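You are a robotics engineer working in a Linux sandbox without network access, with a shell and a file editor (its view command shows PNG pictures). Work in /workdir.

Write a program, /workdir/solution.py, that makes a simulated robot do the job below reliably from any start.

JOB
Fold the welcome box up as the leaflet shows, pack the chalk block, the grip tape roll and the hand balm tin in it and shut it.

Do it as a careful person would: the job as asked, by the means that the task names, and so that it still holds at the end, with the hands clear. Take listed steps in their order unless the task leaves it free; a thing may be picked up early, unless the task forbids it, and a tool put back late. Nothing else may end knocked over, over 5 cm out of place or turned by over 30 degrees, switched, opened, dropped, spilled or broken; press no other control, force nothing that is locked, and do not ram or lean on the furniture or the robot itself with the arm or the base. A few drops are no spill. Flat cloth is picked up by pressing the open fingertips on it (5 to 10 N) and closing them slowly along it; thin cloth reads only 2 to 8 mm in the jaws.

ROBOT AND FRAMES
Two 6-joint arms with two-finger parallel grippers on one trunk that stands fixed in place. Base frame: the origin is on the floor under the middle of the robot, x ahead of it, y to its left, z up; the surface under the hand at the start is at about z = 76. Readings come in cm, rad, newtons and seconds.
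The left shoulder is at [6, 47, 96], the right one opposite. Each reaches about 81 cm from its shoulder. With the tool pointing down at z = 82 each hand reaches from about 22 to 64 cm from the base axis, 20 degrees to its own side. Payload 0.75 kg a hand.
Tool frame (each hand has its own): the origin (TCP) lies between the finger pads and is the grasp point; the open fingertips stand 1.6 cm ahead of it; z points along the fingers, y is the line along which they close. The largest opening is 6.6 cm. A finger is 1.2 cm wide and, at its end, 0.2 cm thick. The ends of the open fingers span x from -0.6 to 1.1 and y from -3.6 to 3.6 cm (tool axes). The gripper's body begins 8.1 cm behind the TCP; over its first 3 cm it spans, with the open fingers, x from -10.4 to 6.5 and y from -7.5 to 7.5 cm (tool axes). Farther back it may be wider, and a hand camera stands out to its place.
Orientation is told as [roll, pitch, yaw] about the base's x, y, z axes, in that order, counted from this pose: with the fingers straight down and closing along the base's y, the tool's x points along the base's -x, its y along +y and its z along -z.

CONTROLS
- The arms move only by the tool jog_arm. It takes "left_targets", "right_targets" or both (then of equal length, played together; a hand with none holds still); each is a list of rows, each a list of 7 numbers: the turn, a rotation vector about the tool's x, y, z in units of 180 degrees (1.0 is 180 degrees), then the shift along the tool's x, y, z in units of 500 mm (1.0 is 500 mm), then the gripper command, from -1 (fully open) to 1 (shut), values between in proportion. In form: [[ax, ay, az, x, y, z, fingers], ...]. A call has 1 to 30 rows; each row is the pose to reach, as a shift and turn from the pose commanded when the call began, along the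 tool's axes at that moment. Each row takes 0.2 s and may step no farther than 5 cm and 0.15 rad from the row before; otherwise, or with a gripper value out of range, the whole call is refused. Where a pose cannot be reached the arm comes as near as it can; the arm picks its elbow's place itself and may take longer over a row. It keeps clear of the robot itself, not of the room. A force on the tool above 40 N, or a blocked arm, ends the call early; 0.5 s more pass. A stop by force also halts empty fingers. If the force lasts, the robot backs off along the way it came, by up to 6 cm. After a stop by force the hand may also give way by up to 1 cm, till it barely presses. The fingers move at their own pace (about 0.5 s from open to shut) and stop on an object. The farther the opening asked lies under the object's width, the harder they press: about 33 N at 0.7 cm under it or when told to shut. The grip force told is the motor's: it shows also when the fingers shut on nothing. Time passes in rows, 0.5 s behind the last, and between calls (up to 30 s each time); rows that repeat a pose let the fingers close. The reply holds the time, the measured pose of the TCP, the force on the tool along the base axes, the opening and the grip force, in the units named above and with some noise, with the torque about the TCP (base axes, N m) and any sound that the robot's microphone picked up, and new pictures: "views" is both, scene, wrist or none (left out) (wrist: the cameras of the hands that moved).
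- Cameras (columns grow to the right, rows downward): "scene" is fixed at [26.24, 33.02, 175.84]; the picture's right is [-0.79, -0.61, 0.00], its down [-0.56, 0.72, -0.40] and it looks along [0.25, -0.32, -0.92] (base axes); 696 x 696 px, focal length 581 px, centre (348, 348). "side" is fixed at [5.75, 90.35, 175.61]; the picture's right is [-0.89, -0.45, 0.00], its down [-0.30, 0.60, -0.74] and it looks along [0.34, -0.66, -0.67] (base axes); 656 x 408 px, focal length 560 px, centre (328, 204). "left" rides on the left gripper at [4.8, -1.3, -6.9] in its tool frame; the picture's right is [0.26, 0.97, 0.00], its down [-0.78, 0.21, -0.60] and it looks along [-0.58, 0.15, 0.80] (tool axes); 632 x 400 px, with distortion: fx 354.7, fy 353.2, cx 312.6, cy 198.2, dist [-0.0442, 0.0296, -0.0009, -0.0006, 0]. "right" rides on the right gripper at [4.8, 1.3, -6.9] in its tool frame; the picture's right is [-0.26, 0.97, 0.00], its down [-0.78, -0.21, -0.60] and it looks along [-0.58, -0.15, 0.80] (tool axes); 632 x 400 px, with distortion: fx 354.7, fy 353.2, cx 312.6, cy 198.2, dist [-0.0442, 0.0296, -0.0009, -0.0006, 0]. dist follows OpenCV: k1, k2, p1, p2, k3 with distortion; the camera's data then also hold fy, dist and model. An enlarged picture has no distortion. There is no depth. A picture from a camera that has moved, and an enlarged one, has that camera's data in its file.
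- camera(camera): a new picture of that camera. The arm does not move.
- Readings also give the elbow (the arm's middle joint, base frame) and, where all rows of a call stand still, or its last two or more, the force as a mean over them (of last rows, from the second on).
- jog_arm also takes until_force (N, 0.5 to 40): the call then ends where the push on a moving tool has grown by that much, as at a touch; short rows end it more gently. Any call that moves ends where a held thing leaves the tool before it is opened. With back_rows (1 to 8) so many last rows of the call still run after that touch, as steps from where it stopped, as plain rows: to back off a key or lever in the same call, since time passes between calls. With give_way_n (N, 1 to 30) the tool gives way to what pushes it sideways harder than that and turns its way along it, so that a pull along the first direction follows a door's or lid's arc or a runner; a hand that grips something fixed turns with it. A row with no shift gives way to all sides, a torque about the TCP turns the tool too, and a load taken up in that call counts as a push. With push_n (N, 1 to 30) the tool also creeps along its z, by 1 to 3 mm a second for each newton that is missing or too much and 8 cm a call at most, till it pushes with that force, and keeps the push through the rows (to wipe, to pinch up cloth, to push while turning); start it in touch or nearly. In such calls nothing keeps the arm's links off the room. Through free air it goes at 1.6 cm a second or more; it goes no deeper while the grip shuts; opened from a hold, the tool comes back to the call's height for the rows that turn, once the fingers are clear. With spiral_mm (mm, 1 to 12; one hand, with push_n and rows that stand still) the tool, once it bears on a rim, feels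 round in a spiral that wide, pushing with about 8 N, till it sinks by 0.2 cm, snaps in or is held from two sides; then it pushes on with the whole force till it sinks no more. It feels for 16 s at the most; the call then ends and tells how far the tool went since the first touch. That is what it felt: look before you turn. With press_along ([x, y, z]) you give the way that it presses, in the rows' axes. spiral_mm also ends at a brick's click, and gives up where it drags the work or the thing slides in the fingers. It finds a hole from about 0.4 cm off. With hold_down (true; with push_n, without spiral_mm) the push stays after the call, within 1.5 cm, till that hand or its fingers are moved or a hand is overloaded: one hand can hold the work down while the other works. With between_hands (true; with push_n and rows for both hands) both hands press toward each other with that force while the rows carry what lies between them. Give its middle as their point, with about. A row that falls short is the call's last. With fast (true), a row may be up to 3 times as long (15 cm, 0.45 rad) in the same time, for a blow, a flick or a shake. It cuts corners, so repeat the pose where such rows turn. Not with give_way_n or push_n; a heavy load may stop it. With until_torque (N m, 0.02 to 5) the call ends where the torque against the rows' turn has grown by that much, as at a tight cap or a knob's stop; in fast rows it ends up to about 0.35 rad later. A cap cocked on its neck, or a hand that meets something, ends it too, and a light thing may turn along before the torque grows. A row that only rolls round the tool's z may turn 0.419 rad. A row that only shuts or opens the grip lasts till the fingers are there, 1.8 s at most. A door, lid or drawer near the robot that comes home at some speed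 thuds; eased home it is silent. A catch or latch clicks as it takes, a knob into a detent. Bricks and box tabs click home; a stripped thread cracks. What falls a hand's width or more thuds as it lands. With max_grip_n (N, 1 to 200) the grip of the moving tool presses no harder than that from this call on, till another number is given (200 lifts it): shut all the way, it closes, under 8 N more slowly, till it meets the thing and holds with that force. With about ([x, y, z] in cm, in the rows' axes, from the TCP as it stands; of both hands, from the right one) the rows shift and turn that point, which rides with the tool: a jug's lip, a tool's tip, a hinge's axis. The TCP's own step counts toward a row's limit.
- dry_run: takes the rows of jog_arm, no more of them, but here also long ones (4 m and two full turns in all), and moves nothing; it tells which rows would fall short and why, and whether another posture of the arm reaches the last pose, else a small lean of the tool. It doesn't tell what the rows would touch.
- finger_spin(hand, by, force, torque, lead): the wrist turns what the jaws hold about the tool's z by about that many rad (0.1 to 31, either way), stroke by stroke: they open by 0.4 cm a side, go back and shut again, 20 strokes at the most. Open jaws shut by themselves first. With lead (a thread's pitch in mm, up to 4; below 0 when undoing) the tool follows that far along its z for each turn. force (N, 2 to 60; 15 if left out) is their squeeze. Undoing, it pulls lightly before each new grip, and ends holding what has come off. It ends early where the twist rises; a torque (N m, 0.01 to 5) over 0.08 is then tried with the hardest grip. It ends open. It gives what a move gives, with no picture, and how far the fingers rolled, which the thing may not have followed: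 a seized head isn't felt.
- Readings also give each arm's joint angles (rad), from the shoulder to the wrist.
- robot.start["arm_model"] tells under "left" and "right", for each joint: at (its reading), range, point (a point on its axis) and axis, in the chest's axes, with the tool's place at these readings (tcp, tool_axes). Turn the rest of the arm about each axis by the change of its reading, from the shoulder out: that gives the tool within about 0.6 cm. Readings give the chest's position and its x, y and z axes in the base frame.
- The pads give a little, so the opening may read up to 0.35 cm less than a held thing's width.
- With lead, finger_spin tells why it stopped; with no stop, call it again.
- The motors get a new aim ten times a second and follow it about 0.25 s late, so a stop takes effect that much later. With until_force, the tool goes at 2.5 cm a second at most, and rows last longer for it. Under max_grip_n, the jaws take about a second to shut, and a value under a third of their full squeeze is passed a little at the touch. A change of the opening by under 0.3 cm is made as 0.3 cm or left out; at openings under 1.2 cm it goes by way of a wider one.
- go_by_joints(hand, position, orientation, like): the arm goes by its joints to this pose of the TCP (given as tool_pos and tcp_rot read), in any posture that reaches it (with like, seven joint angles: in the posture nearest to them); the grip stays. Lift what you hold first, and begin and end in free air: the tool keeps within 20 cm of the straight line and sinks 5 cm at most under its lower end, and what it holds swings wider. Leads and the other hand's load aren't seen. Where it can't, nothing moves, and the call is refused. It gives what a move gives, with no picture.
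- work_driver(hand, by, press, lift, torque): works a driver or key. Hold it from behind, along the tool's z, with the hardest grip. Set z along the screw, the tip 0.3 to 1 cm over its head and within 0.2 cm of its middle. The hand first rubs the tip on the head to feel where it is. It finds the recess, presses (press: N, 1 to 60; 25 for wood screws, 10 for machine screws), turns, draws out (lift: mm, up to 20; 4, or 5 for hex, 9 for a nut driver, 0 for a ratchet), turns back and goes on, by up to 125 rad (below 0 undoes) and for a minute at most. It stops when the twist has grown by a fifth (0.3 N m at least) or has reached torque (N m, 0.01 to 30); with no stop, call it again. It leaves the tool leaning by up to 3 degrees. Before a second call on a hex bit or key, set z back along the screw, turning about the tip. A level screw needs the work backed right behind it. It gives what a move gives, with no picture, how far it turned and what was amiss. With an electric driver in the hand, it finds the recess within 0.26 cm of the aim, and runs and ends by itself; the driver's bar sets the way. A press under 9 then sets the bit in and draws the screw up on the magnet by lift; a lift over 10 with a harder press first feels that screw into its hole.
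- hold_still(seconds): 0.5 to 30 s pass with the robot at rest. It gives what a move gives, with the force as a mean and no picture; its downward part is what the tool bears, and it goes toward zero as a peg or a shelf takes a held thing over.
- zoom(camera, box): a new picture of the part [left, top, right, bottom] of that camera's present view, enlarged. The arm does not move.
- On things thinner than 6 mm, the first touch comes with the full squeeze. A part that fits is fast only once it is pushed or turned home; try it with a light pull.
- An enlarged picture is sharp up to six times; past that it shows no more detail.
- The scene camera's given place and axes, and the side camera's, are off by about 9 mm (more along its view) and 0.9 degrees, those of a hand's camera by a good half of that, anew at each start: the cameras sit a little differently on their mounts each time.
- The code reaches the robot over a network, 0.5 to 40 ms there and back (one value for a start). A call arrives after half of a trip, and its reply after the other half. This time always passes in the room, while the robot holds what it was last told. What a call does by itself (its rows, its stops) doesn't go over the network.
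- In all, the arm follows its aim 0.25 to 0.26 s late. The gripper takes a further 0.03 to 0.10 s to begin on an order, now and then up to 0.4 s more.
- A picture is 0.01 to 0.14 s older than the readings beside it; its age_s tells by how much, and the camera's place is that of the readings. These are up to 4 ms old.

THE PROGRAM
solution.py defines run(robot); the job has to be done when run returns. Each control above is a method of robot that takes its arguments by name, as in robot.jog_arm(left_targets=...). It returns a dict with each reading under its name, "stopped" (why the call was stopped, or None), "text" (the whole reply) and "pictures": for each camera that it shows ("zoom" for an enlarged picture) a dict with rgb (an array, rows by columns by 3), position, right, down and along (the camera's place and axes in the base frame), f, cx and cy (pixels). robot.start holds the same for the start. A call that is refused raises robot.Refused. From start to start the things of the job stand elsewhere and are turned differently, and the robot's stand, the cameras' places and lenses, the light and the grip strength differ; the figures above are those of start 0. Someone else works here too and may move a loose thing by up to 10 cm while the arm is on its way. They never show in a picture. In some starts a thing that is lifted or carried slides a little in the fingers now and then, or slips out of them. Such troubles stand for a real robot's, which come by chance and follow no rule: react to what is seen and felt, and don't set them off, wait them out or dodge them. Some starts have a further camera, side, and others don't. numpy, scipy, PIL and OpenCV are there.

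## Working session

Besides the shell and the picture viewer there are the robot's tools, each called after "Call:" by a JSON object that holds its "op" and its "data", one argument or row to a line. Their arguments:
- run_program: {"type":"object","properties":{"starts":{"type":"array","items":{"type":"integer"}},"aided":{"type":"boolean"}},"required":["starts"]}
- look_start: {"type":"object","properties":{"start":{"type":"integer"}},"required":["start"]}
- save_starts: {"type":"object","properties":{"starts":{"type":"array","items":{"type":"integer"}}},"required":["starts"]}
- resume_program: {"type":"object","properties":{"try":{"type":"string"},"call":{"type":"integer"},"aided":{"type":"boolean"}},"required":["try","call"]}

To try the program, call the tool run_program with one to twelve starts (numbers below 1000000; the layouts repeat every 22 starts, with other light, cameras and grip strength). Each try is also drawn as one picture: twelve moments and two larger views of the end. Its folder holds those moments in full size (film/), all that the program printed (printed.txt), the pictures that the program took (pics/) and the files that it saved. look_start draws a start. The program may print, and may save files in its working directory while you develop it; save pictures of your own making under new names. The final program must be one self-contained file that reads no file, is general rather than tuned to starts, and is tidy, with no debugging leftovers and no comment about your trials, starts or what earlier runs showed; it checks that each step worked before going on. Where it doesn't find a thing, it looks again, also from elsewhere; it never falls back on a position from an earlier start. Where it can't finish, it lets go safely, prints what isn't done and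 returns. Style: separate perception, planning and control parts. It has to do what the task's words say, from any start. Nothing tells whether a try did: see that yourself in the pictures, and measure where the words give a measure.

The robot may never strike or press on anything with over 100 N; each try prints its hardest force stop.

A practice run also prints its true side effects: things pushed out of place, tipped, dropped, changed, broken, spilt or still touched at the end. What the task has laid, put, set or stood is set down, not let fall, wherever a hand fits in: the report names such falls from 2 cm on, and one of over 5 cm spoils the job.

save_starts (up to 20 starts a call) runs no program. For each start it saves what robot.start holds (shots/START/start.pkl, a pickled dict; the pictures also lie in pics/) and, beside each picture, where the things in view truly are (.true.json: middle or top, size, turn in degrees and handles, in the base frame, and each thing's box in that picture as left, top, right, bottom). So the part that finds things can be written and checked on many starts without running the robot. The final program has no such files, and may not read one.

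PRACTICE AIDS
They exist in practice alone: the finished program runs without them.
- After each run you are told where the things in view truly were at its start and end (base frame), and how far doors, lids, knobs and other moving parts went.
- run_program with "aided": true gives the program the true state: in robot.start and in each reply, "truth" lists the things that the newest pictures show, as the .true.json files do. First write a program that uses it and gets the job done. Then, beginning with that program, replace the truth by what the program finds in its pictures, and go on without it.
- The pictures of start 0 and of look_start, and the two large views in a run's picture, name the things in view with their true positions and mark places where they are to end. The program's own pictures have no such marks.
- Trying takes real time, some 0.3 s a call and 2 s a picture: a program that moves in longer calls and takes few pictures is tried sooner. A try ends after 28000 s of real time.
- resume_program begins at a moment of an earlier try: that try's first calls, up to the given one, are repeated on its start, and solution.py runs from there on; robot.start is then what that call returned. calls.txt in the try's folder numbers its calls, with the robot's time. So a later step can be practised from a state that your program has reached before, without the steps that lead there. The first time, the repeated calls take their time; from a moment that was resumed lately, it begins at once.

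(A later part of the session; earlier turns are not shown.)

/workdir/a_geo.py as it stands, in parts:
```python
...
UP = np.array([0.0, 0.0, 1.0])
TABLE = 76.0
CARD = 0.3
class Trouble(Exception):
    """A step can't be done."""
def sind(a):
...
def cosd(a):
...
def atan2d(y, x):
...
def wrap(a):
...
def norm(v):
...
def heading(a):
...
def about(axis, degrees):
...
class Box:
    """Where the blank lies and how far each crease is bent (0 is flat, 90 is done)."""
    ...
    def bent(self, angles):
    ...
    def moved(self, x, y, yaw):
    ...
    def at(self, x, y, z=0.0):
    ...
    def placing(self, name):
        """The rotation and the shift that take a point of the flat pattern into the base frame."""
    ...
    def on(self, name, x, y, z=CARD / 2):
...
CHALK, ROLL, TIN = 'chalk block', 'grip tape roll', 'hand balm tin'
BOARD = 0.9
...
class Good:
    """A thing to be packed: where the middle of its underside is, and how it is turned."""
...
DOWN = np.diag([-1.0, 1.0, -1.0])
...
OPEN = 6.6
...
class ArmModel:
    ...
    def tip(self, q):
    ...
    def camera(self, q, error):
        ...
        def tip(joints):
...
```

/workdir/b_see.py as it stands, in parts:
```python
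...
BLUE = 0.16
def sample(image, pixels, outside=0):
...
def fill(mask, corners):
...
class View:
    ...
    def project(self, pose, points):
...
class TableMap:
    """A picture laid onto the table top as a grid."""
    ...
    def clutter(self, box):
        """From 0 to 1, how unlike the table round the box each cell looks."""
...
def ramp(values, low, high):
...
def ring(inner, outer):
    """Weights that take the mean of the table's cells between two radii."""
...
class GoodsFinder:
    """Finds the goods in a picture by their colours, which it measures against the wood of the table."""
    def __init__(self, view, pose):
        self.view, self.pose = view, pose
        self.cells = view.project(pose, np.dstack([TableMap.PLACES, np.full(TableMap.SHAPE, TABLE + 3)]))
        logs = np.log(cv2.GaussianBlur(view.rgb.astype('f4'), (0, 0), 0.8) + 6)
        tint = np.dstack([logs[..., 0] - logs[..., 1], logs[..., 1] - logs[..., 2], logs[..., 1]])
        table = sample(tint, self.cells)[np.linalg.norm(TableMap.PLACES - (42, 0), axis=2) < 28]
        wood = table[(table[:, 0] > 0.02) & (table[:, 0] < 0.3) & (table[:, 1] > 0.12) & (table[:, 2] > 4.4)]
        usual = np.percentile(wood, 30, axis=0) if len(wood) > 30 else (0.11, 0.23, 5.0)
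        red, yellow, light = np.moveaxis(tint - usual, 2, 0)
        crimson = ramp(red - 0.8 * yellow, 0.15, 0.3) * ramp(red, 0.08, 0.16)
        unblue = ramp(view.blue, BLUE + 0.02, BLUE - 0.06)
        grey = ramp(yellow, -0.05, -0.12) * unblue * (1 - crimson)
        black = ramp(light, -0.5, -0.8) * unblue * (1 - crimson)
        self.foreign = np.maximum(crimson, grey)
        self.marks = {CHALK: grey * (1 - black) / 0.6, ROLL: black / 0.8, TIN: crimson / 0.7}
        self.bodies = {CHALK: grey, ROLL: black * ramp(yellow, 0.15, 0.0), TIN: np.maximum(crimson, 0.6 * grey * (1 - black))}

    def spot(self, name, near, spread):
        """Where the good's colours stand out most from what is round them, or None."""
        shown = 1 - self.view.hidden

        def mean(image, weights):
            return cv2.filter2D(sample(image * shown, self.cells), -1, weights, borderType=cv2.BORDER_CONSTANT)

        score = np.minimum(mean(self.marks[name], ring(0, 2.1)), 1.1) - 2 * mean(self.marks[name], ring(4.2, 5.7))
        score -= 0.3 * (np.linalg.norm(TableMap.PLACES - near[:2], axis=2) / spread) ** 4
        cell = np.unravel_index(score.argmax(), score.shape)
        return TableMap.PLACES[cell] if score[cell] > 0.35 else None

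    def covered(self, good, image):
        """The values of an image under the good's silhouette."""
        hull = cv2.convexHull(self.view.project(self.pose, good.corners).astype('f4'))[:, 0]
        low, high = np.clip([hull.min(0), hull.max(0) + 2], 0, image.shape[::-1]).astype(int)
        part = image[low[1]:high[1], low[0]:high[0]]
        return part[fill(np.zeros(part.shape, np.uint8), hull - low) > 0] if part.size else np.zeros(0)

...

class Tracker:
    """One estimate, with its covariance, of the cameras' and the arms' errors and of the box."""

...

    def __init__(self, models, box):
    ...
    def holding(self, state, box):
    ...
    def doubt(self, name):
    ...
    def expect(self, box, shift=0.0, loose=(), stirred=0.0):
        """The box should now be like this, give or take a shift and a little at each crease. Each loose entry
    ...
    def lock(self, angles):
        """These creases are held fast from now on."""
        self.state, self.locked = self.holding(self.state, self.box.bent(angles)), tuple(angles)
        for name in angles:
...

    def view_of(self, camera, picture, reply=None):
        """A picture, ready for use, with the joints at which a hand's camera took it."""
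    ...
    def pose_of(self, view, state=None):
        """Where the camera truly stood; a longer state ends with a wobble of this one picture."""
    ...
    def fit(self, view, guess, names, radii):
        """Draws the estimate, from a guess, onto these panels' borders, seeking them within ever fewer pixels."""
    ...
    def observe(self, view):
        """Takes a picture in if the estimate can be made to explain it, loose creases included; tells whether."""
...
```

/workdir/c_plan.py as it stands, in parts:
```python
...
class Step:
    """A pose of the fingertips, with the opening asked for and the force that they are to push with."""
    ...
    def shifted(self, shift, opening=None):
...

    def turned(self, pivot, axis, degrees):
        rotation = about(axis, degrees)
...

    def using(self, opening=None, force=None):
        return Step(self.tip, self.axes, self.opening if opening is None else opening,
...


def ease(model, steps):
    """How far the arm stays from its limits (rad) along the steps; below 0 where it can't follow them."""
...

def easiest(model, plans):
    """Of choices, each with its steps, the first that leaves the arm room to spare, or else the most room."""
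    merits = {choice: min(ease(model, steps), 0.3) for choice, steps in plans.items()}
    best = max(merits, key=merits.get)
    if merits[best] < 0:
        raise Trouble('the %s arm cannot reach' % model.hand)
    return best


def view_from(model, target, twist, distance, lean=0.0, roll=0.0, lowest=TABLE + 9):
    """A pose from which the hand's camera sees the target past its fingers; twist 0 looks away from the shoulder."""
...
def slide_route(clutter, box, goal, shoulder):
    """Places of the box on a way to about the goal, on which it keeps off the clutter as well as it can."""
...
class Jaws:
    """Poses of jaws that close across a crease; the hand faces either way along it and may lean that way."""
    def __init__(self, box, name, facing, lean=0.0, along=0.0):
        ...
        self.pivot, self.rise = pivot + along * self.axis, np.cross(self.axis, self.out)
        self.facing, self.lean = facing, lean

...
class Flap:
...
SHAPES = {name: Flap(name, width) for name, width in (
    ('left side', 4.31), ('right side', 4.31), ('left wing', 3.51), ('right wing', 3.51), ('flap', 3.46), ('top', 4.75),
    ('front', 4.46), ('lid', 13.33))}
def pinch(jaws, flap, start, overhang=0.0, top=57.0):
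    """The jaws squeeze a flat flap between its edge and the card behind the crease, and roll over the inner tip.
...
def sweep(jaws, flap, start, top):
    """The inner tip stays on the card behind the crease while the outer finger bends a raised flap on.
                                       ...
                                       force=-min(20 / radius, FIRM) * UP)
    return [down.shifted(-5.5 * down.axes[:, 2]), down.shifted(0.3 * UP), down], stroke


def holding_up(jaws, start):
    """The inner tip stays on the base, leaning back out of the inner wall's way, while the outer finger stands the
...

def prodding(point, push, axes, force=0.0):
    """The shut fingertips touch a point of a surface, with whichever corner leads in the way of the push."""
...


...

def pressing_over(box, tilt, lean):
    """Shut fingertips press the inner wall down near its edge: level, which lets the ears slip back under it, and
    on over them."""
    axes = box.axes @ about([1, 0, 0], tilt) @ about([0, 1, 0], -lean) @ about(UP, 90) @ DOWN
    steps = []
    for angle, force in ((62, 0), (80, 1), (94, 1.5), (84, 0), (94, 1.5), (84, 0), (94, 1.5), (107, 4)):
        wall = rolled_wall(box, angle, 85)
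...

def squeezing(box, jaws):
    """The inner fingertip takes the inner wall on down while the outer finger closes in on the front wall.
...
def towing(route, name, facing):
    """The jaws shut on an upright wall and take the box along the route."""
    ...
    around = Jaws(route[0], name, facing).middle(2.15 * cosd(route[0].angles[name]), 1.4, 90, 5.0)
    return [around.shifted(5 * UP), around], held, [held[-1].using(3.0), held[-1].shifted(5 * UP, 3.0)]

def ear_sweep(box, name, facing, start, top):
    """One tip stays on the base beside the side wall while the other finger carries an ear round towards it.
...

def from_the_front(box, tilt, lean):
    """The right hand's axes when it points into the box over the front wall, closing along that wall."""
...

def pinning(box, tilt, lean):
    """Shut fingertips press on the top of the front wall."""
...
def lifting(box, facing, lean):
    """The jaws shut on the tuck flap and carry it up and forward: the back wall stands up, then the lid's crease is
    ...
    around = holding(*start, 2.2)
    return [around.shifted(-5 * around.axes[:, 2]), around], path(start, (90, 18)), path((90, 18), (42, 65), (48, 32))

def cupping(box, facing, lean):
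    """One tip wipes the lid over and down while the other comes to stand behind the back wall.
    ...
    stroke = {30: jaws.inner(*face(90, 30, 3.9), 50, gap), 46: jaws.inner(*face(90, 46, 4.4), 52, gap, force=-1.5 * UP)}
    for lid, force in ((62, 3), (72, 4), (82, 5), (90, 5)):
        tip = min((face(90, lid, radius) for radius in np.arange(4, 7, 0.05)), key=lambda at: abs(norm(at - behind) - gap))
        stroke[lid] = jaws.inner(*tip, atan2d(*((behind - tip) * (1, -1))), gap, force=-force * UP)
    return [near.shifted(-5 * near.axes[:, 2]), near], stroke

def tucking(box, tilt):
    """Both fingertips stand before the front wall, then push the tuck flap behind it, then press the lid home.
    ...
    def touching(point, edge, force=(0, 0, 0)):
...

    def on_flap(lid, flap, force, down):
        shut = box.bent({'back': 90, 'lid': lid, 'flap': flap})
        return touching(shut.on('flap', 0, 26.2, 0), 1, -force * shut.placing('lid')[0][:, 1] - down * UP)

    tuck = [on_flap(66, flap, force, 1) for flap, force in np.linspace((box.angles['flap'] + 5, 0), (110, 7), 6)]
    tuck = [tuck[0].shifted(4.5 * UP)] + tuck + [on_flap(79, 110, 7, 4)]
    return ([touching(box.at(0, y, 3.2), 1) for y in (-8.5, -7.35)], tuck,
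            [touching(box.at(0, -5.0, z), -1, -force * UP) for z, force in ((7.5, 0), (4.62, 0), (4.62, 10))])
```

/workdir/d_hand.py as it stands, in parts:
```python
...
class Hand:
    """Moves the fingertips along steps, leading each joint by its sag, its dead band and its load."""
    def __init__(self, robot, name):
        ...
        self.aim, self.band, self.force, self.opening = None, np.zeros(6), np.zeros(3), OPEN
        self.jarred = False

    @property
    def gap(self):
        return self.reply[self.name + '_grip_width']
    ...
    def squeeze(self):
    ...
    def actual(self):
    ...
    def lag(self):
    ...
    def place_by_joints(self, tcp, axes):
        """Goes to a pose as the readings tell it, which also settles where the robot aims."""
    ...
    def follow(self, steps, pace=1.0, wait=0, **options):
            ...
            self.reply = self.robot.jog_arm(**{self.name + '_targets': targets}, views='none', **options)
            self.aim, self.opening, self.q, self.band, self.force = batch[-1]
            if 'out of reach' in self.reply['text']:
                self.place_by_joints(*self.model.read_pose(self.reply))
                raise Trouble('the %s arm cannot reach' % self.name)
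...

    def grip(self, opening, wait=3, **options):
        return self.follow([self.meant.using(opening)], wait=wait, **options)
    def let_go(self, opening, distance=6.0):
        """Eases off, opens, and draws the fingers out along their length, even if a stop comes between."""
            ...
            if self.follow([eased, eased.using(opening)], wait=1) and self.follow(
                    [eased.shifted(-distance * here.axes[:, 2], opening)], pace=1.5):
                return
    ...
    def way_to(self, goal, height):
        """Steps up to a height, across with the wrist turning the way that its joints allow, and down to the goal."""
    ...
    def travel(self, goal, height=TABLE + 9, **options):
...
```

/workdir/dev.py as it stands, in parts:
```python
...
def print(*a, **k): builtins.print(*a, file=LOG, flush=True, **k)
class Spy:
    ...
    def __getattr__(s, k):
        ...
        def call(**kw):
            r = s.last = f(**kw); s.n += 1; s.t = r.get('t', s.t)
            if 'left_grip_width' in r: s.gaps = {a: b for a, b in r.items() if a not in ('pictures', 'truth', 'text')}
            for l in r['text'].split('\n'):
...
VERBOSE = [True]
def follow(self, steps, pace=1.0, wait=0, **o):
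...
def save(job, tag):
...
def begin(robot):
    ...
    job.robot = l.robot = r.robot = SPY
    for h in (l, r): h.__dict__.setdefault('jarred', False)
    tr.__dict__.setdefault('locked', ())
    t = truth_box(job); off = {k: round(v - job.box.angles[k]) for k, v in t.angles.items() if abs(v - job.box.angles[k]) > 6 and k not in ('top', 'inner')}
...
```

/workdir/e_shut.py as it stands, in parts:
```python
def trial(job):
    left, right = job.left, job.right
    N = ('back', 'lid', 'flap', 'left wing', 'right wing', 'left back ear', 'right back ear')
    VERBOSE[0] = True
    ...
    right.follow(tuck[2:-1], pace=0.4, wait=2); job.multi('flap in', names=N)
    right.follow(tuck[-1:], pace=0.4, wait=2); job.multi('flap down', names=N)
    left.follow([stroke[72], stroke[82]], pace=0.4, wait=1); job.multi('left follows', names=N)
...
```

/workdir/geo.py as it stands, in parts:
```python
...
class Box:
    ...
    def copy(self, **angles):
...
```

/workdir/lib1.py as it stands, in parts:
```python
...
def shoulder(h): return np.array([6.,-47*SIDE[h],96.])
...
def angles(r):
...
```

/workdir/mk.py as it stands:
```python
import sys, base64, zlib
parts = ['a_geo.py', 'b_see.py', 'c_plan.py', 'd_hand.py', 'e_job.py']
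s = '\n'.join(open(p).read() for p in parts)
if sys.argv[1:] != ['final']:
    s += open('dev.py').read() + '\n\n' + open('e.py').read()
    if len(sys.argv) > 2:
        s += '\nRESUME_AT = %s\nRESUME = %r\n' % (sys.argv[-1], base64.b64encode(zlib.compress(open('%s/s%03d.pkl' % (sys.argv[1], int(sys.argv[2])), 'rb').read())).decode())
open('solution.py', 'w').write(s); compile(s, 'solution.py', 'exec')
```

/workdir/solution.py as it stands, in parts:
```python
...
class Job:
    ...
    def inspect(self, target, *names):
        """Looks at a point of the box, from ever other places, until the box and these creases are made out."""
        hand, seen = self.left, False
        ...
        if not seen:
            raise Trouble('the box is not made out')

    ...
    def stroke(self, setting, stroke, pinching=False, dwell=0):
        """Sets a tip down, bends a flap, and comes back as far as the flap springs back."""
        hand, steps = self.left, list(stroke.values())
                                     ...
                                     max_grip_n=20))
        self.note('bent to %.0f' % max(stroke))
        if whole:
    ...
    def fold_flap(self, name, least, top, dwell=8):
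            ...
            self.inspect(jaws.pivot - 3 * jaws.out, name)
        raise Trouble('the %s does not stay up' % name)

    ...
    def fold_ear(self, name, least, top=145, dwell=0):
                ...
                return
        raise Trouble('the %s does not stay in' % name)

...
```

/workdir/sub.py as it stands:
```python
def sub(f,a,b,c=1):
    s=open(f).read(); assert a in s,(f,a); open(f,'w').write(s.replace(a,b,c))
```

```bash
cd /workdir; mkdir -p old; cp e_job.py c_plan.py d_hand.py b_see.py old/; python3 - <<'E'
from sub import sub
# ---------- perception
sub('b_see.py',"""        self.foreign = np.maximum(crimson, grey)
""","")
s=open('b_see.py').read()
i=s.index("    def covered(self, good, image)"); j=s.index("class Tracker:")
s=s[:i]+'''    def silhouette(self, good, grown=0.0):
        middle = good.corners.mean(0)
        corners = good.corners + grown / 2.3 * (good.corners - middle) * (1, 1, 0)
        return cv2.convexHull(self.view.project(self.pose, corners).astype('f4'))[:, 0]

    def under(self, hull, image):
        """The sum of an image's values under a silhouette."""
        low, high = np.clip([hull.min(0), hull.max(0) + 2], 0, image.shape[::-1]).astype(int)
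        part = (image * self.shown)[low[1]:high[1], low[0]:high[0]]
        return part[fill(np.zeros(part.shape, np.uint8), hull - low) > 0].sum() if part.size else 0.0

    def fitted(self, good, evidence):
        """How much evidence the good's silhouette covers once it is shifted and turned for the most, and that good."""
        best = self.under(self.silhouette(good), evidence)
        ways = [(x, y, 0) for x in (-1, 0, 1) for y in (-1, 0, 1) if x or y] + [(0, 0, 20), (0, 0, -20)] * (good.name == CHALK)
        for step in (0.5, 0.5, 0.5, 0.25, 0.25, 0.12, 0.12, 0.06):
            for x, y, yaw in step * np.array(ways):
                other = Good(good.name, *good.place + (x, y, 0), good.yaw + yaw)
                merit = self.under(self.silhouette(other), evidence)
                if merit > best:
                    best, good = merit, other
        return best, good

    def find(self, name, near, spread):
        """The good, sought within about the spread of a place and standing at its level, or None."""
        spot = self.spot(name, near, spread)
        if spot is None:
            return None
        sight, body = np.append(spot, TABLE + 3) - self.pose[0], self.bodies[name]
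        middle = self.pose[0] + sight * (near[2] + 1.8 - self.pose[0][2]) / sight[2]
        fits = [self.fitted(Good(name, *middle[:2], near[2], yaw), 2 * body - 1) for yaw in ((0, 45, 90, 135) if name == CHALK else (0,))]
        good = max(fits, key=lambda fit: fit[0])[1]
        hull, wider = self.silhouette(good), self.silhouette(good, 1.2)
        size, rim = cv2.contourArea(hull), cv2.contourArea(wider) - cv2.contourArea(hull)
        plain = (self.under(hull, 1) > 0.75 * size and self.under(hull, body) > 0.45 * size
                 and self.under(wider, body) - self.under(hull, body) < 0.3 * rim)
        return good if plain else None


'''+s[j:]
s=s.replace("""        low, high = np.clip([hull.min(0), hull.max(0) + 2], 0, image.shape[::-1]).astype(int)
        part = (image * self.shown)[low[1]:high[1], low[0]:high[0]]
""","""        low, high = np.clip([hull.min(0), hull.max(0) + 2], 0, image.shape[::-1]).astype(int)
        part = image[low[1]:high[1], low[0]:high[0]]
""")
s=s.replace("self.under(hull, 1) > 0.75","self.under(hull, self.shown) > 0.75")
s=s.replace("""        crimson = ramp(red - 0.8 * yellow, 0.15, 0.3) * ramp(red, 0.08, 0.16)
        unblue = ramp(view.blue, BLUE + 0.02, BLUE - 0.06)
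""","""        self.shown = 1 - view.hidden.astype('f4')
        crimson = ramp(red - 0.8 * yellow, 0.15, 0.3) * ramp(red, 0.08, 0.16) * self.shown
        unblue = ramp(view.blue, BLUE + 0.02, BLUE - 0.06) * self.shown
""")
s=s.replace("""        shown = 1 - self.view.hidden

        def mean(image, weights):
            return cv2.filter2D(sample(image * shown, self.cells), -1, weights, borderType=cv2.BORDER_CONSTANT)

        score = np.minimum(mean(self.marks[name], ring(0, 2.1)), 1.1) - 2 * mean(self.marks[name], ring(4.2, 5.7))
""","""        marks = sample(self.marks[name], self.cells)
        score = np.minimum(cv2.filter2D(marks, -1, ring(0, 2.1)), 1.1) - 2 * cv2.filter2D(marks, -1, ring(4.2, 5.7))
""")
s=s.replace("2 * body - 1) for yaw in ((0, 45, 90, 135) if name == CHALK else (0,))]","2 * body - self.shown)\n                for yaw in ((0, 45, 90, 135) if name == CHALK else (0,))]")
open('b_see.py','w').write(s)
sub('b_see.py',"""        self.state, self.locked = self.holding(self.state, self.box.bent(angles)), tuple(angles)""","""        self.state, self.locked = self.holding(self.state, self.box.bent(angles)), tuple(angles)""")

# ---------- planning
sub('c_plan.py','''def easiest(model, plans):
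    """Of choices, each with its steps, the first that leaves the arm room to spare, or else the most room."""
    merits = {choice: min(ease(model, steps), 0.3) for choice, steps in plans.items()}
    best = max(merits, key=merits.get)
    if merits[best] < 0:
        raise Trouble('the %s arm cannot reach' % model.hand)
    return best
''','''def steps_in(plan):
    if isinstance(plan, Step):
        return [plan]
    return [step for part in (plan.values() if isinstance(plan, dict) else plan) for step in steps_in(part)]


def easiest(model, choices, steps_of=steps_in, enough=0.3):
    """The first of the choices whose steps leave the arm enough room, or else the one that leaves the most."""
    merits = [min(ease(model, steps_of(choice)), enough) for choice in choices]
    if max(merits, default=-1) < 0:
        raise Trouble('the %s arm cannot reach' % model.hand)
    return choices[int(np.argmax(merits))]
''')
sub('c_plan.py','''    def turned(self, pivot''','''    def withdrawn(self, distance, opening=None):
        return self.shifted(-distance * self.axes[:, 2], opening)

    def turned(self, pivot''')
s=open('c_plan.py').read()
i=s.index("    def turned(self, pivot"); j=s.index("    def using(self")
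s=s[:i]+s[j:]
s=s.replace("down.shifted(-5.5 * down.axes[:, 2])","down.withdrawn(5.5)").replace("around.shifted(-5 * around.axes[:, 2])","around.withdrawn(5)").replace("near.shifted(-5 * near.axes[:, 2])","near.withdrawn(5)")
s=s.replace("""    axes = box.axes @ about([1, 0, 0], tilt) @ about([0, 1, 0], -lean) @ about(UP, 90) @ DOWN
    steps = []
""","""    axes, steps = from_the_front(box, tilt, lean), []
""")
i=s.index("def from_the_front("); j=s.index("def pinning(")
ftf=s[i:j]; s=s[:i]+s[j:]
s=s.replace("def prodding(",ftf+"def prodding(")
s=s.replace("for lid, force in ((62, 3), (72, 4), (82, 5), (90, 5)):","for lid, force in ((62, 2.5), (72, 3), (81, 3.5)):")
i=s.index("    def on_flap(lid")
s=s[:i]+'''    def on_flap(lid, flap, force, down):
        shut = box.bent({'back': 90, 'lid': lid, 'flap': flap})
        point = shut.on('flap', 0, 26.2, 0) + 0.1 * force * box.axes[:, 1]
        return touching(point, 1, -force * shut.placing('lid')[0][:, 1] - down * UP)

    tuck = [on_flap(65, flap, force, 0.3) for flap, force in np.linspace((box.angles['flap'] + 5, 0), (108, 5), 6)]
    return ([touching(box.at(0, y, 3.2), 1) for y in (-8.5, -7.35)], [tuck[0].shifted(4.5 * UP), *tuck, on_flap(79, 108, 5, 3.5)],
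            [touching(box.at(0, -4.6, z), -1, -force * UP) for z, force in ((8.5, 0), (6.2, 0), (4.6, 1.5))])


def gripping(place, facing, tilt):
    """The jaws, closing level and tilted to point that way, round a good whose underside is at this place."""
    axes = about(UP, facing) @ about([0, 1, 0], -tilt) @ DOWN
    return Step(place + 0.75 * UP + 0.6 * sind(tilt) * heading(facing), axes, 0)


def room_at(points, goods, box):
    """How far each point on the table is from the nearest of the goods and from the box's walls."""
    local = np.abs((points - box.origin[:2]) @ box.axes[:2, :2]) - (8.65, 6.9)
    room = np.where(local.max(-1) < 0, -local.max(-1), np.linalg.norm(np.maximum(local, 0), axis=-1)) - 0.4
    for good in goods:
        room = np.minimum(room, np.linalg.norm(points - good.place[:2], axis=-1) - (2.9 if good.name == CHALK else 2.35))
    return room


def grasps(model, good, others, box, tilts):
    """The ways to take a good, each a facing, a tilt and an opening; those that leave the fingers room come first."""
    outward = atan2d(*(good.place - model.shoulder)[1::-1])
    if good.name == CHALK:
        sides = sorted(((outward + wrap(good.yaw + 90 * k - outward), 4.0 + k % 2) for k in range(4)),
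                       key=lambda side: abs(side[0] - outward) + 30 * side[1])[:3]
    else:
        sides = [(outward + twist, 4.7) for twist in (0, 30, -30, 60, -60, 90, -90)]
    ways = []
    for facing, width in sides:
        opening = min(width + (1.4 if inside(box, good, 9.0, 7.5) else 2.5), OPEN)
        fingers = good.place[:2] + np.outer((-1, 1), heading(facing + 90)[:2]) * (opening / 2 + 0.5)
        ways += [(min(room_at(fingers, others, box).min(), 1.0), (facing, tilt, opening)) for tilt in tilts]
    most = max(room for room, _ in ways)
    return [way for room, way in ways if room > most - 0.3]


def inside(box, good, width=7.5, depth=5.6):
    """Whether a good lies so far inside the box that the lid's wings and flap pass it."""
    return bool((np.abs((good.corners - box.at(0, 0.2)) @ box.axes)[:, :2].max(0) < (width, depth)).all())


def slot_for(box, name, packed):
    """The place on the box's floor nearest to the good's own at which it keeps clear of those already packed."""
    own = {CHALK: (0.0, 3.1), ROLL: (4.6, -1.1), TIN: (-4.6, -1.1)}[name]
    spots = np.array([(x, y) for x in np.linspace(-4.6, 4.6, 47) for y in np.arange(-1.3, 3.2, 0.2) if y < 1.2 or abs(x) < 1.3])
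    places = np.array([box.at(x, y, CARD) for x, y in spots])
    cost = np.linalg.norm(spots - own, axis=1)
    for good in packed:
        outline = cv2.convexHull(good.corners[:, :2].astype('f4'))
        cost += [20 * max(3.15 + cv2.pointPolygonTest(outline, place[:2].tolist(), True), 0) ** 2 for place in places]
    return places[cost.argmin()]


def handover_place(clutter, box, taken, shoulders):
    """A bare spot of the table, away from the box and from these goods, that both arms reach."""
    places = TableMap.PLACES
    far = np.max([np.linalg.norm(places - shoulder[:2], axis=2) for shoulder in shoulders], 0)
    behind = (places - box.origin[:2]) @ box.axes[:2, 1] > -7
    cost = (far + 40 * cv2.filter2D(clutter, -1, ring(0, 5)) + 5 * np.maximum(6.5 - room_at(places, taken, box), 0)
            + 5 * np.maximum(33 - places[..., 0], 0) + 50 * behind)
    return np.append(places[np.unravel_index(cost.argmin(), cost.shape)], TABLE)
'''
open('c_plan.py','w').write(s)

# ---------- hand
sub('d_hand.py',"        self.jarred = False\n\n    @property\n    def gap","        self.jarred, self.parked, self.clicks = False, False, 0\n\n    @property\n    def gap")
sub('d_hand.py',"            self.aim, self.opening, self.q, self.band, self.force = batch[-1]\n","            self.aim, self.opening, self.q, self.band, self.force = batch[-1]\n            self.parked, self.clicks = False, self.clicks + self.reply['text'].count('click')\n")
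sub('d_hand.py',"    def grip(self, opening",'''    def settle(self, step, most=1.2):
        """Leads the last step further, by so many cm at most, until the fingertips are as low as it asks."""
        lead = 0.0
        for _ in range(4):
            short = self.actual.tip[2] - step.tip[2]
            if short < 0.1 or lead >= most:
                return
            lead = min(lead + short, most)
            self.follow([Step(step.tip - lead * UP, step.axes, step.opening, step.force)], pace=0.4, wait=1)

    def grip(self, opening''')
sub('d_hand.py',"[eased.shifted(-distance * here.axes[:, 2], opening)]","[eased.withdrawn(distance, opening)]")
s=open('d_hand.py').read()
s+='''
    def park(self):
        """Rises, and goes to the side, out of the other arm's way and out of the scene camera's."""
        if not self.parked:
            if self.aim is not None and self.actual.tip[2] < TABLE + 24:
                self.follow(self.way_to(self.meant, TABLE + 25)[:1], pace=3.0)
            self.place_by_joints(np.array([25.0, -72 * self.model.side, 106]), about(UP, -45 * self.model.side) @ DOWN)
            self.parked = True
'''
open('d_hand.py','w').write(s)
E
cat > e_job.py <<'E'

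# ----------------------------------------------------------------------------------------------
# Control: looking
# ----------------------------------------------------------------------------------------------

class Lookout:
    """Takes the cameras to where they are needed, and keeps what is known of the box and the goods."""

    VIEWS = {'left': ((0, 10, 0), (-90, 5, 30), (90, 5, -30), (0, -15, 0), (-90, 5, -30), (90, 5, 30), (0, 30, 0)),
             'right': ((0, -15, 0), (-90, 5, 45), (90, 5, -45), (-45, -15, 30), (45, -15, -30), (0, -35, 0))}

    def __init__(self, robot):
        self.robot = robot
        self.left, self.right = Hand(robot, 'left'), Hand(robot, 'right')
        self.tracker = Tracker({'left': self.left.model, 'right': self.right.model}, Box(45, 20, 0))
        self.clutter, self.goods = None, {}

    @property
    def box(self):
        return self.tracker.box

    @property
    def clear_height(self):
        return max(self.box.height + 3, TABLE + 9)

    def view(self, camera, reply=None):
        return self.tracker.view_of(camera, self.robot.camera(camera=camera)['pictures'][camera], reply)

    def overview(self):
        self.left.park()
        self.right.park()
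        return self.view('scene')

    def view_by(self, hand, pose):
        (self.right if hand is self.left else self.left).park()
        hand.travel(pose, self.clear_height, wait=1)
        return self.view(hand.name, hand.reply)

    def survey(self):
        """Finds the flat blank, and what else is on the table."""
        for _ in range(3):
            view = self.overview()
            self.tracker.expect(TableMap(view, view.given).find(self.box, np.arange(-180, 180, 4.0)))
            if self.tracker.observe(view):
                break
        self.clutter = TableMap(view, self.tracker.pose_of(view)).clutter(self.box)

    def calibrate(self, hand, target):
        """Looks at the box from many sides, which shows how far the hand truly is from where it is read."""
        seen = 0
        for twist, lean, roll in self.VIEWS[hand.name]:
            pose = view_from(hand.model, self.box.at(*target), twist, 24, lean, roll, self.box.height + 3)
            seen += bool(pose) and self.tracker.observe(self.view_by(hand, pose))
        if seen < 2:
            raise Trouble('the %s hand does not make out the box' % hand.name)

    def inspect(self, target, *names):
        """Looks at a point of the box, from ever other places, until the box and these creases are made out."""
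        hand, seen = self.left, False
        local = (target - self.box.origin) @ self.box.axes
        for twist in (0, -80, 80, None, 0, -40, 40, -120):
            if twist is None:
                seen = seen or self.relocate()
                continue
            pose = view_from(hand.model, self.box.at(*local), twist, 26, 10, lowest=self.box.height + 3)
            if pose and self.tracker.observe(self.view_by(hand, pose)):
                seen = True
                if all(self.tracker.doubt(name) < 2 for name in names):
                    return
        if not seen:
            raise Trouble('the box is not made out')

    def relocate(self):
        """Seeks the box all round where it should be; tells whether it is found."""
        self.tracker.expect(self.box, 7.0, stirred=2.0)
        return self.tracker.observe(self.overview())

    def sight(self, view, name, near, spread):
        """Seeks a good in a picture and notes where it is."""
        good = GoodsFinder(view, self.tracker.pose_of(view)).find(name, near, spread)
        if good is not None:
            self.goods[name] = good
        return good

    def seek(self, name):
        """Finds a good where it was last, or else anywhere that an arm reaches: from above, then with each hand."""
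        near = self.goods[name].place if name in self.goods else np.array([42.0, -5.0, TABLE + BOARD])
        if self.sight(self.overview(), name, near, 28):
            return self.goods[name]
        for hand, x, y in ((self.right, *near[:2]), (self.left, *self.box.origin[:2]), (self.right, 36, -8), (self.right, 52, -12),
                           (self.left, 36, 8), (self.left, 52, 12)):
            pose = view_from(hand.model, np.array([max(x, 36), y, TABLE]), 0, 32, lowest=self.box.height + 3)
            if pose and self.sight(self.view_by(hand, pose), name, near, 28):
                return self.goods[name]
        raise Trouble('the %s is not found' % name)


# ----------------------------------------------------------------------------------------------
# Control: the job
# ----------------------------------------------------------------------------------------------

SIDES = 'left side', 'right side'
LOCKED = {'front': 89.5, 'top': 88, 'inner': 92, 'left side': 89.3, 'right side': 89.3, 'left front ear': 90, 'right front ear': 90}


class Job(Lookout):

    def tow(self, name, x, y, yaw):
        """Takes the box by a side wall, which that also stands up, and slides it to about this place."""
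        hand = self.left
        route = [self.box] + slide_route(self.clutter, self.box, self.box.moved(x, y, yaw), hand.model.shoulder)
        setting, held, leaving = easiest(hand.model, [towing(route, name, facing) for facing in (1, -1)], lambda plan: plan[1])
        hand.travel(setting[0], self.box.height + 2)
        hand.follow(setting[1:], pace=1.5)
        hand.follow(held[:1], wait=3, max_grip_n=20)
        hand.follow(held[1:], pace=1.5)
        hand.let_go(3.0, 5)
        self.tracker.expect(route[-1], 1.5, stirred=2.0)
        self.inspect(self.box.at(0, 3))

    def keep_at(self, x, y, yaw, slack):
        """Tows the box to this place unless it is within so many cm of it."""
        for _ in range(2):
            if norm(self.box.origin[:2] - (x, y)) + abs(wrap(self.box.yaw - yaw)) / 4 <= slack:
                return
            self.tow(max(SIDES, key=lambda name: min(self.box.angles[name], 65)), x, y, yaw)
            slack += 4

    def stroke(self, setting, stroke, pinching=False, dwell=0):
        """Sets a tip down, bends a flap, and comes back as far as the flap springs back."""
        hand, steps = self.left, list(stroke.values())
        hand.travel(setting[0], self.box.height + 2)
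        if pinching:
            whole = (hand.follow(setting[1:], pace=0.4, wait=1) and hand.grip(0, wait=5, max_grip_n=8)
                     and hand.follow([step.using(0) for step in steps]))
        else:
            whole = (hand.follow(setting[1:2], pace=1.5) and hand.follow(setting[2:] + steps[:1], pace=0.5, wait=2, max_grip_n=8)
                     and hand.follow([step for angle, step in stroke.items() if angle < 100] or steps[:1], pace=0.5)
                     and hand.follow([step for angle, step in stroke.items() if angle >= 100] or steps[-1:], pace=0.5, wait=1,
                                     max_grip_n=20))
        self.note('bent to %.0f' % max(stroke))
        if whole:
            if dwell:
                self.robot.hold_still(seconds=dwell)
            back = [step.using(force=step.force / 3) for angle, step in stroke.items() if angle > 0.55 * max(stroke) - 12]
            hand.follow(back[::-2])
        hand.let_go(min(hand.gap + 0.8, OPEN))

    def stances(self, name):
        return [Jaws(self.box, name, facing, lean) for lean in (0, -12, 12, -24, 24) for facing in (1, -1)]

    def easiest_stance(self, stances):
        return easiest(self.left.model, stances, lambda jaws: sweep(jaws, SHAPES[jaws.name], 26, 138)[1].values())

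    def fold_flap(self, name, least, top, dwell=8, place=None):
        """Bends a flap as far as the top angle, again and again, until it rests at the least angle or more."""
        for _ in range(10):
            if self.box.angles[name] >= least:
                return
            if place:
                self.keep_at(*place)
            rest, jaws = self.box.angles[name], self.easiest_stance(self.stances(name))
            if rest < 8:
                overhang = max(4.75 * cosd(self.box.angles['top']), 0) if name == 'front' else 0.0
                self.stroke(*pinch(jaws, SHAPES[name], max(rest, 0), overhang), pinching=True)
            else:
                self.stroke(*sweep(jaws, SHAPES[name], rest, top), dwell=dwell)
            self.tracker.expect(self.box, 1.0, [((name,), 0, 110)] + [(('top',), 55, 105)] * (name == 'front'), 1.0)
            self.inspect(jaws.pivot - 3 * jaws.out, name)
        if self.box.angles[name] < least - 4:
            raise Trouble('the %s does not stay up' % name)

    def fold_ear(self, name, least, top, dwell=0):
        for _ in range(4):
            if self.box.angles[name] >= least:
                return
            plans = [ear_sweep(self.box, name, facing, self.box.angles[name], top) for facing in (1, -1)]
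            self.stroke(*easiest(self.left.model, plans), dwell=dwell)
            self.tracker.expect(self.box, 1.0, [((name,), 0, 110)], 2.0)
            self.inspect(self.box.crease(name)[0], name)
        if self.box.angles[name] < least - 4:
            raise Trouble('the %s does not stay in' % name)

    def find_blank(self):
        self.survey()
        self.tracker.lock({'inner': 0})
        self.calibrate(self.left, (0, 3))

    def fold_sides(self):
        """One side is raised where the blank lies; it is the handle by which the blank comes to a free place."""
        if max(self.box.angles[name] for name in SIDES) < 45:
            self.fold_flap(self.easiest_stance(self.stances(SIDES[0]) + self.stances(SIDES[1])).name, 45, 146)
        self.keep_at(42, 30, 0, 3)
        for name in SIDES:
            self.fold_flap(name, 80, 146, place=(41, 30, 0, 8))

    def fold_ears(self):
        for name in ('left front ear', 'left back ear', 'right front ear', 'right back ear'):
            self.keep_at(41, 30, 0, 8)
            self.fold_ear(name, 65, 145)

    def fold_front(self):
        """The crease below the wall's top is bent while the card still lies flat, where the table backs it."""
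        if self.box.angles['front'] < 8:
            self.fold_flap('top', 76, 172, place=(40, 34, 0, 10))
        self.fold_flap('front', 42, 92, place=(40, 37, 0, 11))

    def roll_over(self):
        for name in SIDES:
            self.tow(name, 40, 22, 5)
        self.calibrate(self.right, (0, 0))
        for _ in range(3):
            self.left.clicks = 0
            self.press_inner_wall()
            for along in (4.5, -4.5):
                if 0 < self.left.clicks < 2:
                    self.seat_tabs(Jaws(self.box, 'front', 1, 0, along), True)
            if self.left.clicks:
                self.tracker.lock(LOCKED)
                self.tracker.expect(self.box, 1.0, stirred=2.0)
                return self.inspect(self.box.at(0, 0))
            self.tracker.lock({})
            self.tracker.expect(self.box, 1.5, [(('front',), 35, 92), (('top',), 60, 100), (('inner',), 0, 95)], 3.0)
            self.inspect(self.box.at(0, -5), 'front')
            self.keep_at(40, 22, 5, 2.5)
        raise Trouble('the tabs do not click home')

    def press_inner_wall(self):
        """The left hand holds the front wall up, the right presses the inner wall over the ears, the left takes it home."""
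        left, right, box = self.left, self.right, self.box
        jaws = Jaws(box, 'front', 1, 20, -2.3)
        (setting, holding), (around, squeeze) = holding_up(jaws, box.angles['front']), squeezing(box, jaws)
        pressing = easiest(right.model, [pressing_over(box, tilt, lean) for tilt in range(10, 50, 5) for lean in (25, 32)])
        left.park()
        right.travel(pressing[0].withdrawn(9, 0), TABLE + 18)
        left.travel(setting[0], box.height + 2)
        left.follow(setting[1:2], pace=1.5)
        left.follow(setting[2:] + holding[:1], pace=0.5, wait=2, max_grip_n=8)
        left.follow(holding, pace=0.5, wait=1); self.note('held')
        right.follow(pressing, pace=0.3, wait=1); self.note('pressing')
        left.let_go(OPEN, 5)
        left.travel(around[0], TABLE + 7)
        left.follow(around[1:] + squeeze[:2], pace=0.4, wait=1, max_grip_n=200); self.note('on it')
        right.follow([pressing[-1].withdrawn(12)], pace=1.5)
        for step in squeeze[2:]:
            left.follow([step], pace=0.3, wait=1)
        self.note('down')
        self.seat_tabs(jaws)

    def seat_tabs(self, jaws, anew=False):
        """Squeezes the double wall at its foot and rocks it, so that the tabs drop into their slots."""
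        hand = self.left
        if anew:
            around = jaws.middle(-0.3, 0.3, 90, 3.5)
            hand.travel(around.withdrawn(6), TABLE + 7)
            hand.follow([around])
        hand.grip(0, wait=6, max_grip_n=200)
        for roll in (6, 0, 6, 0):
            hand.follow([jaws.middle(0.2 - hand.gap / 2, 0.25 + hand.gap / 2 * sind(roll), 90 - roll, 0)], pace=0.3, wait=2)
        self.note('squeezed %.2f' % hand.gap)
        hand.grip(1.6)
        hand.let_go(3.0)

    def fold_lid_flaps(self):
        self.fold_flap('right wing', 86, 150, place=(42, 26, -3, 4))
        self.fold_flap('left wing', 86, 150, place=(45, 26, -8, 4))
        self.fold_flap('flap', 50, 112, 0, (44, 25, -5, 6))

    def raise_back(self):
        """The right hand holds the box down while the left lifts the lid by its flap."""
        left, right = self.left, self.right
        for _ in range(3):
            if self.box.angles['back'] < 15:
                self.keep_at(43, 26, -5, 5)
                for name in ('left back ear', 'right back ear'):
                    self.fold_ear(name, 83, 150, 8)
            self.keep_at(41, 20, -12, 2)
            box = self.box
            pin = easiest(right.model, [pinning(box, tilt, lean) for tilt in range(25, 55, 5) for lean in (10, 20, 30)])
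            setting, lift, crease = easiest(left.model, [lifting(box, facing, lean) for lean in (25, 15) for facing in (-1, 1)])
            left.travel(setting[0], box.height + 4)
            right.travel(pin[0].withdrawn(9, 0), TABLE + 18)
            right.follow(pin[:1], pace=1.5)
            right.follow(pin[1:], wait=2)
            left.follow(setting[1:])
            left.follow(lift[:1], wait=4, max_grip_n=20)
            if left.follow(lift, wait=1):
                self.note('raised')
                self.robot.hold_still(seconds=8)
                left.follow(crease[:9], wait=5); self.note('creased')
                left.follow(crease[9:], wait=1)
            left.let_go(3.0)
            right.follow([pin[0], pin[0].withdrawn(9)], pace=1.5)
            self.tracker.expect(box.bent({'back': 46, 'lid': 25}), 0.7, [(('back',), 0, 70), (('lid',), 0, 60)], 2.0)
            self.inspect(box.at(0, 5, 4), 'back', 'lid')
            if self.box.angles['back'] > 35 and self.box.angles['back'] + self.box.angles['lid'] > 60:
                return
        raise Trouble('the back wall does not stay up')

    def carry(self, hand, name, ways, place, facing, height):
        """Looks at a good from close by, takes it and sets it down at a place. Tells whether it was set down."""
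        def plan(good, way):
            held, laid = gripping(good.place, *way[:2]), gripping(place, facing, way[1])
            return held.withdrawn(8, way[2]).shifted(3 * held.axes[:, 0]), held, laid, laid.shifted(height * UP)

        def chosen(good):
            way = easiest(hand.model, ways(good), lambda way: plan(good, way), 0.15)
            return way[2], plan(good, way)

        was = self.goods[name]
        good = self.sight(self.view_by(hand, chosen(was)[1][0]), name, was.place, 12)
        if good is None or norm(good.place - was.place) > 2.5:
            (good or was).place[2] = TABLE + BOARD / 2
            return False
        opening, (_, held, laid, _) = chosen(good)
        hand.follow([held.withdrawn(5, opening), held.using(opening)], wait=1)
        if hand.lag[2] < 0.8 and hand.grip(0, wait=6, max_grip_n=15) and hand.gap > 2.0:
            self.note('taken', hand.name)
            above = Step([*laid.tip[:2], TABLE + 0.75 + height], laid.axes, 0)
            self.goods[name] = Good(name, *(good.place + place) / 2)
            if hand.travel(above, above.tip[2]) and hand.gap > 2.0:
                hand.follow([laid.using(force=-2 * UP)], pace=0.8, wait=1)
                hand.settle(laid.using(force=-2 * UP))
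                self.note('laid', hand.name)
                opening, width = hand.gap + 1.0, hand.gap
                hand.grip(opening)
                hand.let_go(opening, 7)
                self.goods[name] = Good(name, *place, facing + 90 * (width > 4.4))
                return True
        hand.let_go(opening, 7)
        return False

    def pack(self, name):
        """The left hand packs a good; what lies beyond its reach the right hand brings nearer first."""
        left, right = self.left, self.right
        for _ in range(8):
            others = [good for good in self.goods.values() if good.name != name]
            slot = slot_for(self.box, name, [good for good in others if inside(self.box, good, 9.0, 7.5)])

            def ways(hand, tilts):
                return lambda good: grasps(hand.model, good, others, self.box, tilts)

            good = self.goods[name]
            reach = max(ease(left.model, [gripping(good.place, *way[:2]).withdrawn(back) for back in (0, 8)])
                        for way in ways(left, (10, 25))(good))
            if reach > 0.12:
                done = self.carry(left, name, ways(left, (10, 18, 25)), slot, self.box.yaw, 5.6)
                if done:
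                    self.tracker.expect(self.box, 0.5, stirred=1.0)
                    self.inspect(self.box.at(0, 1))
                    good = self.sight(self.view('left', left.reply), name, slot, 9)
                    if good and inside(self.box, good):
                        return
                    done = good is not None
            else:
                spot = handover_place(self.clutter, self.box, others + [good], (left.model.shoulder, right.model.shoulder))
                facing = atan2d(*(spot - left.model.shoulder)[1::-1]) + 90
                done = self.carry(right, name, ways(right, (10, 20, 30, 40)), spot, facing, 4.6)
            if not done and self.goods[name] is good or not done:
                self.seek(name)
        raise Trouble('the %s is not in the box' % name)

    def pack_all(self):
        view = self.overview()
        for name in Good.SHAPES:
            if name not in self.goods and not self.sight(view, name, np.array([42.0, -5.0, TABLE + BOARD]), 28):
                self.seek(name)
        for name in Good.SHAPES:
            if not inside(self.box, self.goods[name]):
                self.pack(name)

    def shut(self):
        """The left hand brings the lid down against the right, which then tucks the flap in and presses the lid home."""
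        left, right = self.left, self.right
        for _ in range(3):
            self.keep_at(41, 20, -12, 5)
            box = self.box
            setting, stroke = easiest(left.model, [cupping(box, facing, lean) for lean in (0, 15, -15, 30, -30) for facing in (-1, 1)])
            stop, tuck, press = easiest(right.model, [tucking(box, tilt) for tilt in (40, 45, 50, 55)], enough=0.2)
            left.travel(setting[0], box.height + 3)
            right.travel(stop[0].withdrawn(6), TABLE + 18)
            right.follow(stop, wait=1)
            left.follow(setting[1:], pace=1.5)
            left.follow([step for lid, step in stroke.items() if lid < 65], pace=0.6, wait=1); self.note('lid 62')
            away = stop[0].shifted(-2.5 * box.axes[:, 1])
            right.follow([stop[0], away, away.shifted((tuck[0].tip - away.tip) * UP), tuck[0]], pace=1.5)
            right.follow(tuck[1:2], pace=0.5); self.note('on flap', 'right')
            right.follow(tuck[2:-1], pace=0.4, wait=1); self.note('flap in', 'right')
            right.follow(tuck[-1:], pace=0.4, wait=2); self.note('flap down', 'right')
            left.follow([step for lid, step in stroke.items() if lid > 65], pace=0.4, wait=1)
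            right.follow([tuck[-1].shifted(-1.0 * box.axes[:, 1]), tuck[-1].withdrawn(4)], pace=0.6, wait=1); self.note('off', 'right')
            right.follow(press, pace=0.6, wait=1)
            right.settle(press[-1]); self.note('pressed', 'right')
            self.robot.hold_still(seconds=8)
            left.let_go(OPEN, 12)
            right.follow([press[0], press[0].withdrawn(8)])
            shut = box.bent({'back': 87.5, 'lid': 92.5, 'flap': 87})
            self.tracker.expect(shut, 0.8, [(('back',), 55, 90), (('lid',), 40, 97)], 2.0)
            self.inspect(box.at(0, 0, 4), 'lid')
            if self.box.angles['back'] + self.box.angles['lid'] > 175:
                return
            break
        raise Trouble('the lid does not stay shut')

    def note(self, what, camera='left'):
        pass
E
python3 - <<'E'
from sub import sub
sub('c_plan.py',"        self.facing, self.lean = facing, lean","        self.name, self.facing, self.lean = name, facing, lean")
sub('c_plan.py',"    return [around.shifted(5 * UP), around], held, [held[-1].using(3.0), held[-1].shifted(5 * UP, 3.0)]","    return [around.shifted(5 * UP), around], held")
sub('e_job.py',"setting, held, leaving = easiest","setting, held = easiest")
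sub('dev.py',"    for h in (l, r): h.__dict__.setdefault('jarred', False)\n","    for h in (l, r): h.__dict__.setdefault('jarred', False); h.__dict__.setdefault('parked', False); h.__dict__.setdefault('clicks', 0)\n    job.__dict__.setdefault('goods', {})\n")
s=open('dev.py').read()
s+='''
_sight = Job.sight
def sight(self, view, name, near, spread):
    g = _sight(self, view, name, near, spread); im = view.rgb[:, :, ::-1].copy()
    t = [t for t in SPY.last.get('truth', []) if t['name'] == name]
    if g: cv2.polylines(im, [np.round(cv2.convexHull(view.project(self.tracker.pose_of(view), g.corners).astype('f4')) * 16).astype('i4')], True, (0, 255, 0), 1, cv2.LINE_AA, 4)
    cv2.imwrite('g%03d%s.jpg' % (SPY.n, name[0]), im)
    print(SPY.n, 'sight', view.camera, name[:5], *((g.place, '%.0f' % g.yaw, 'box', ((g.place - self.box.origin) @ self.box.axes)[:2]) if g else ('NONE',)), *(('| true', t[0]['centre'], t[0]['yaw'], t[0]['tilt'] or '') if t else ()))
    return g
Job.sight = sight
'''
open('dev.py','w').write(s)
E
cat > e.py <<'E'
def trial(job):
    VERBOSE[0] = True
    job.tracker.lock(LOCKED)
    job.pack_all(); save(job, 'packed')
    job.keep_at = lambda *a: None
    job.shut(); overview(job)
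E
python3 mk.py runs/060_start0 589
```

```text
(no output)
```

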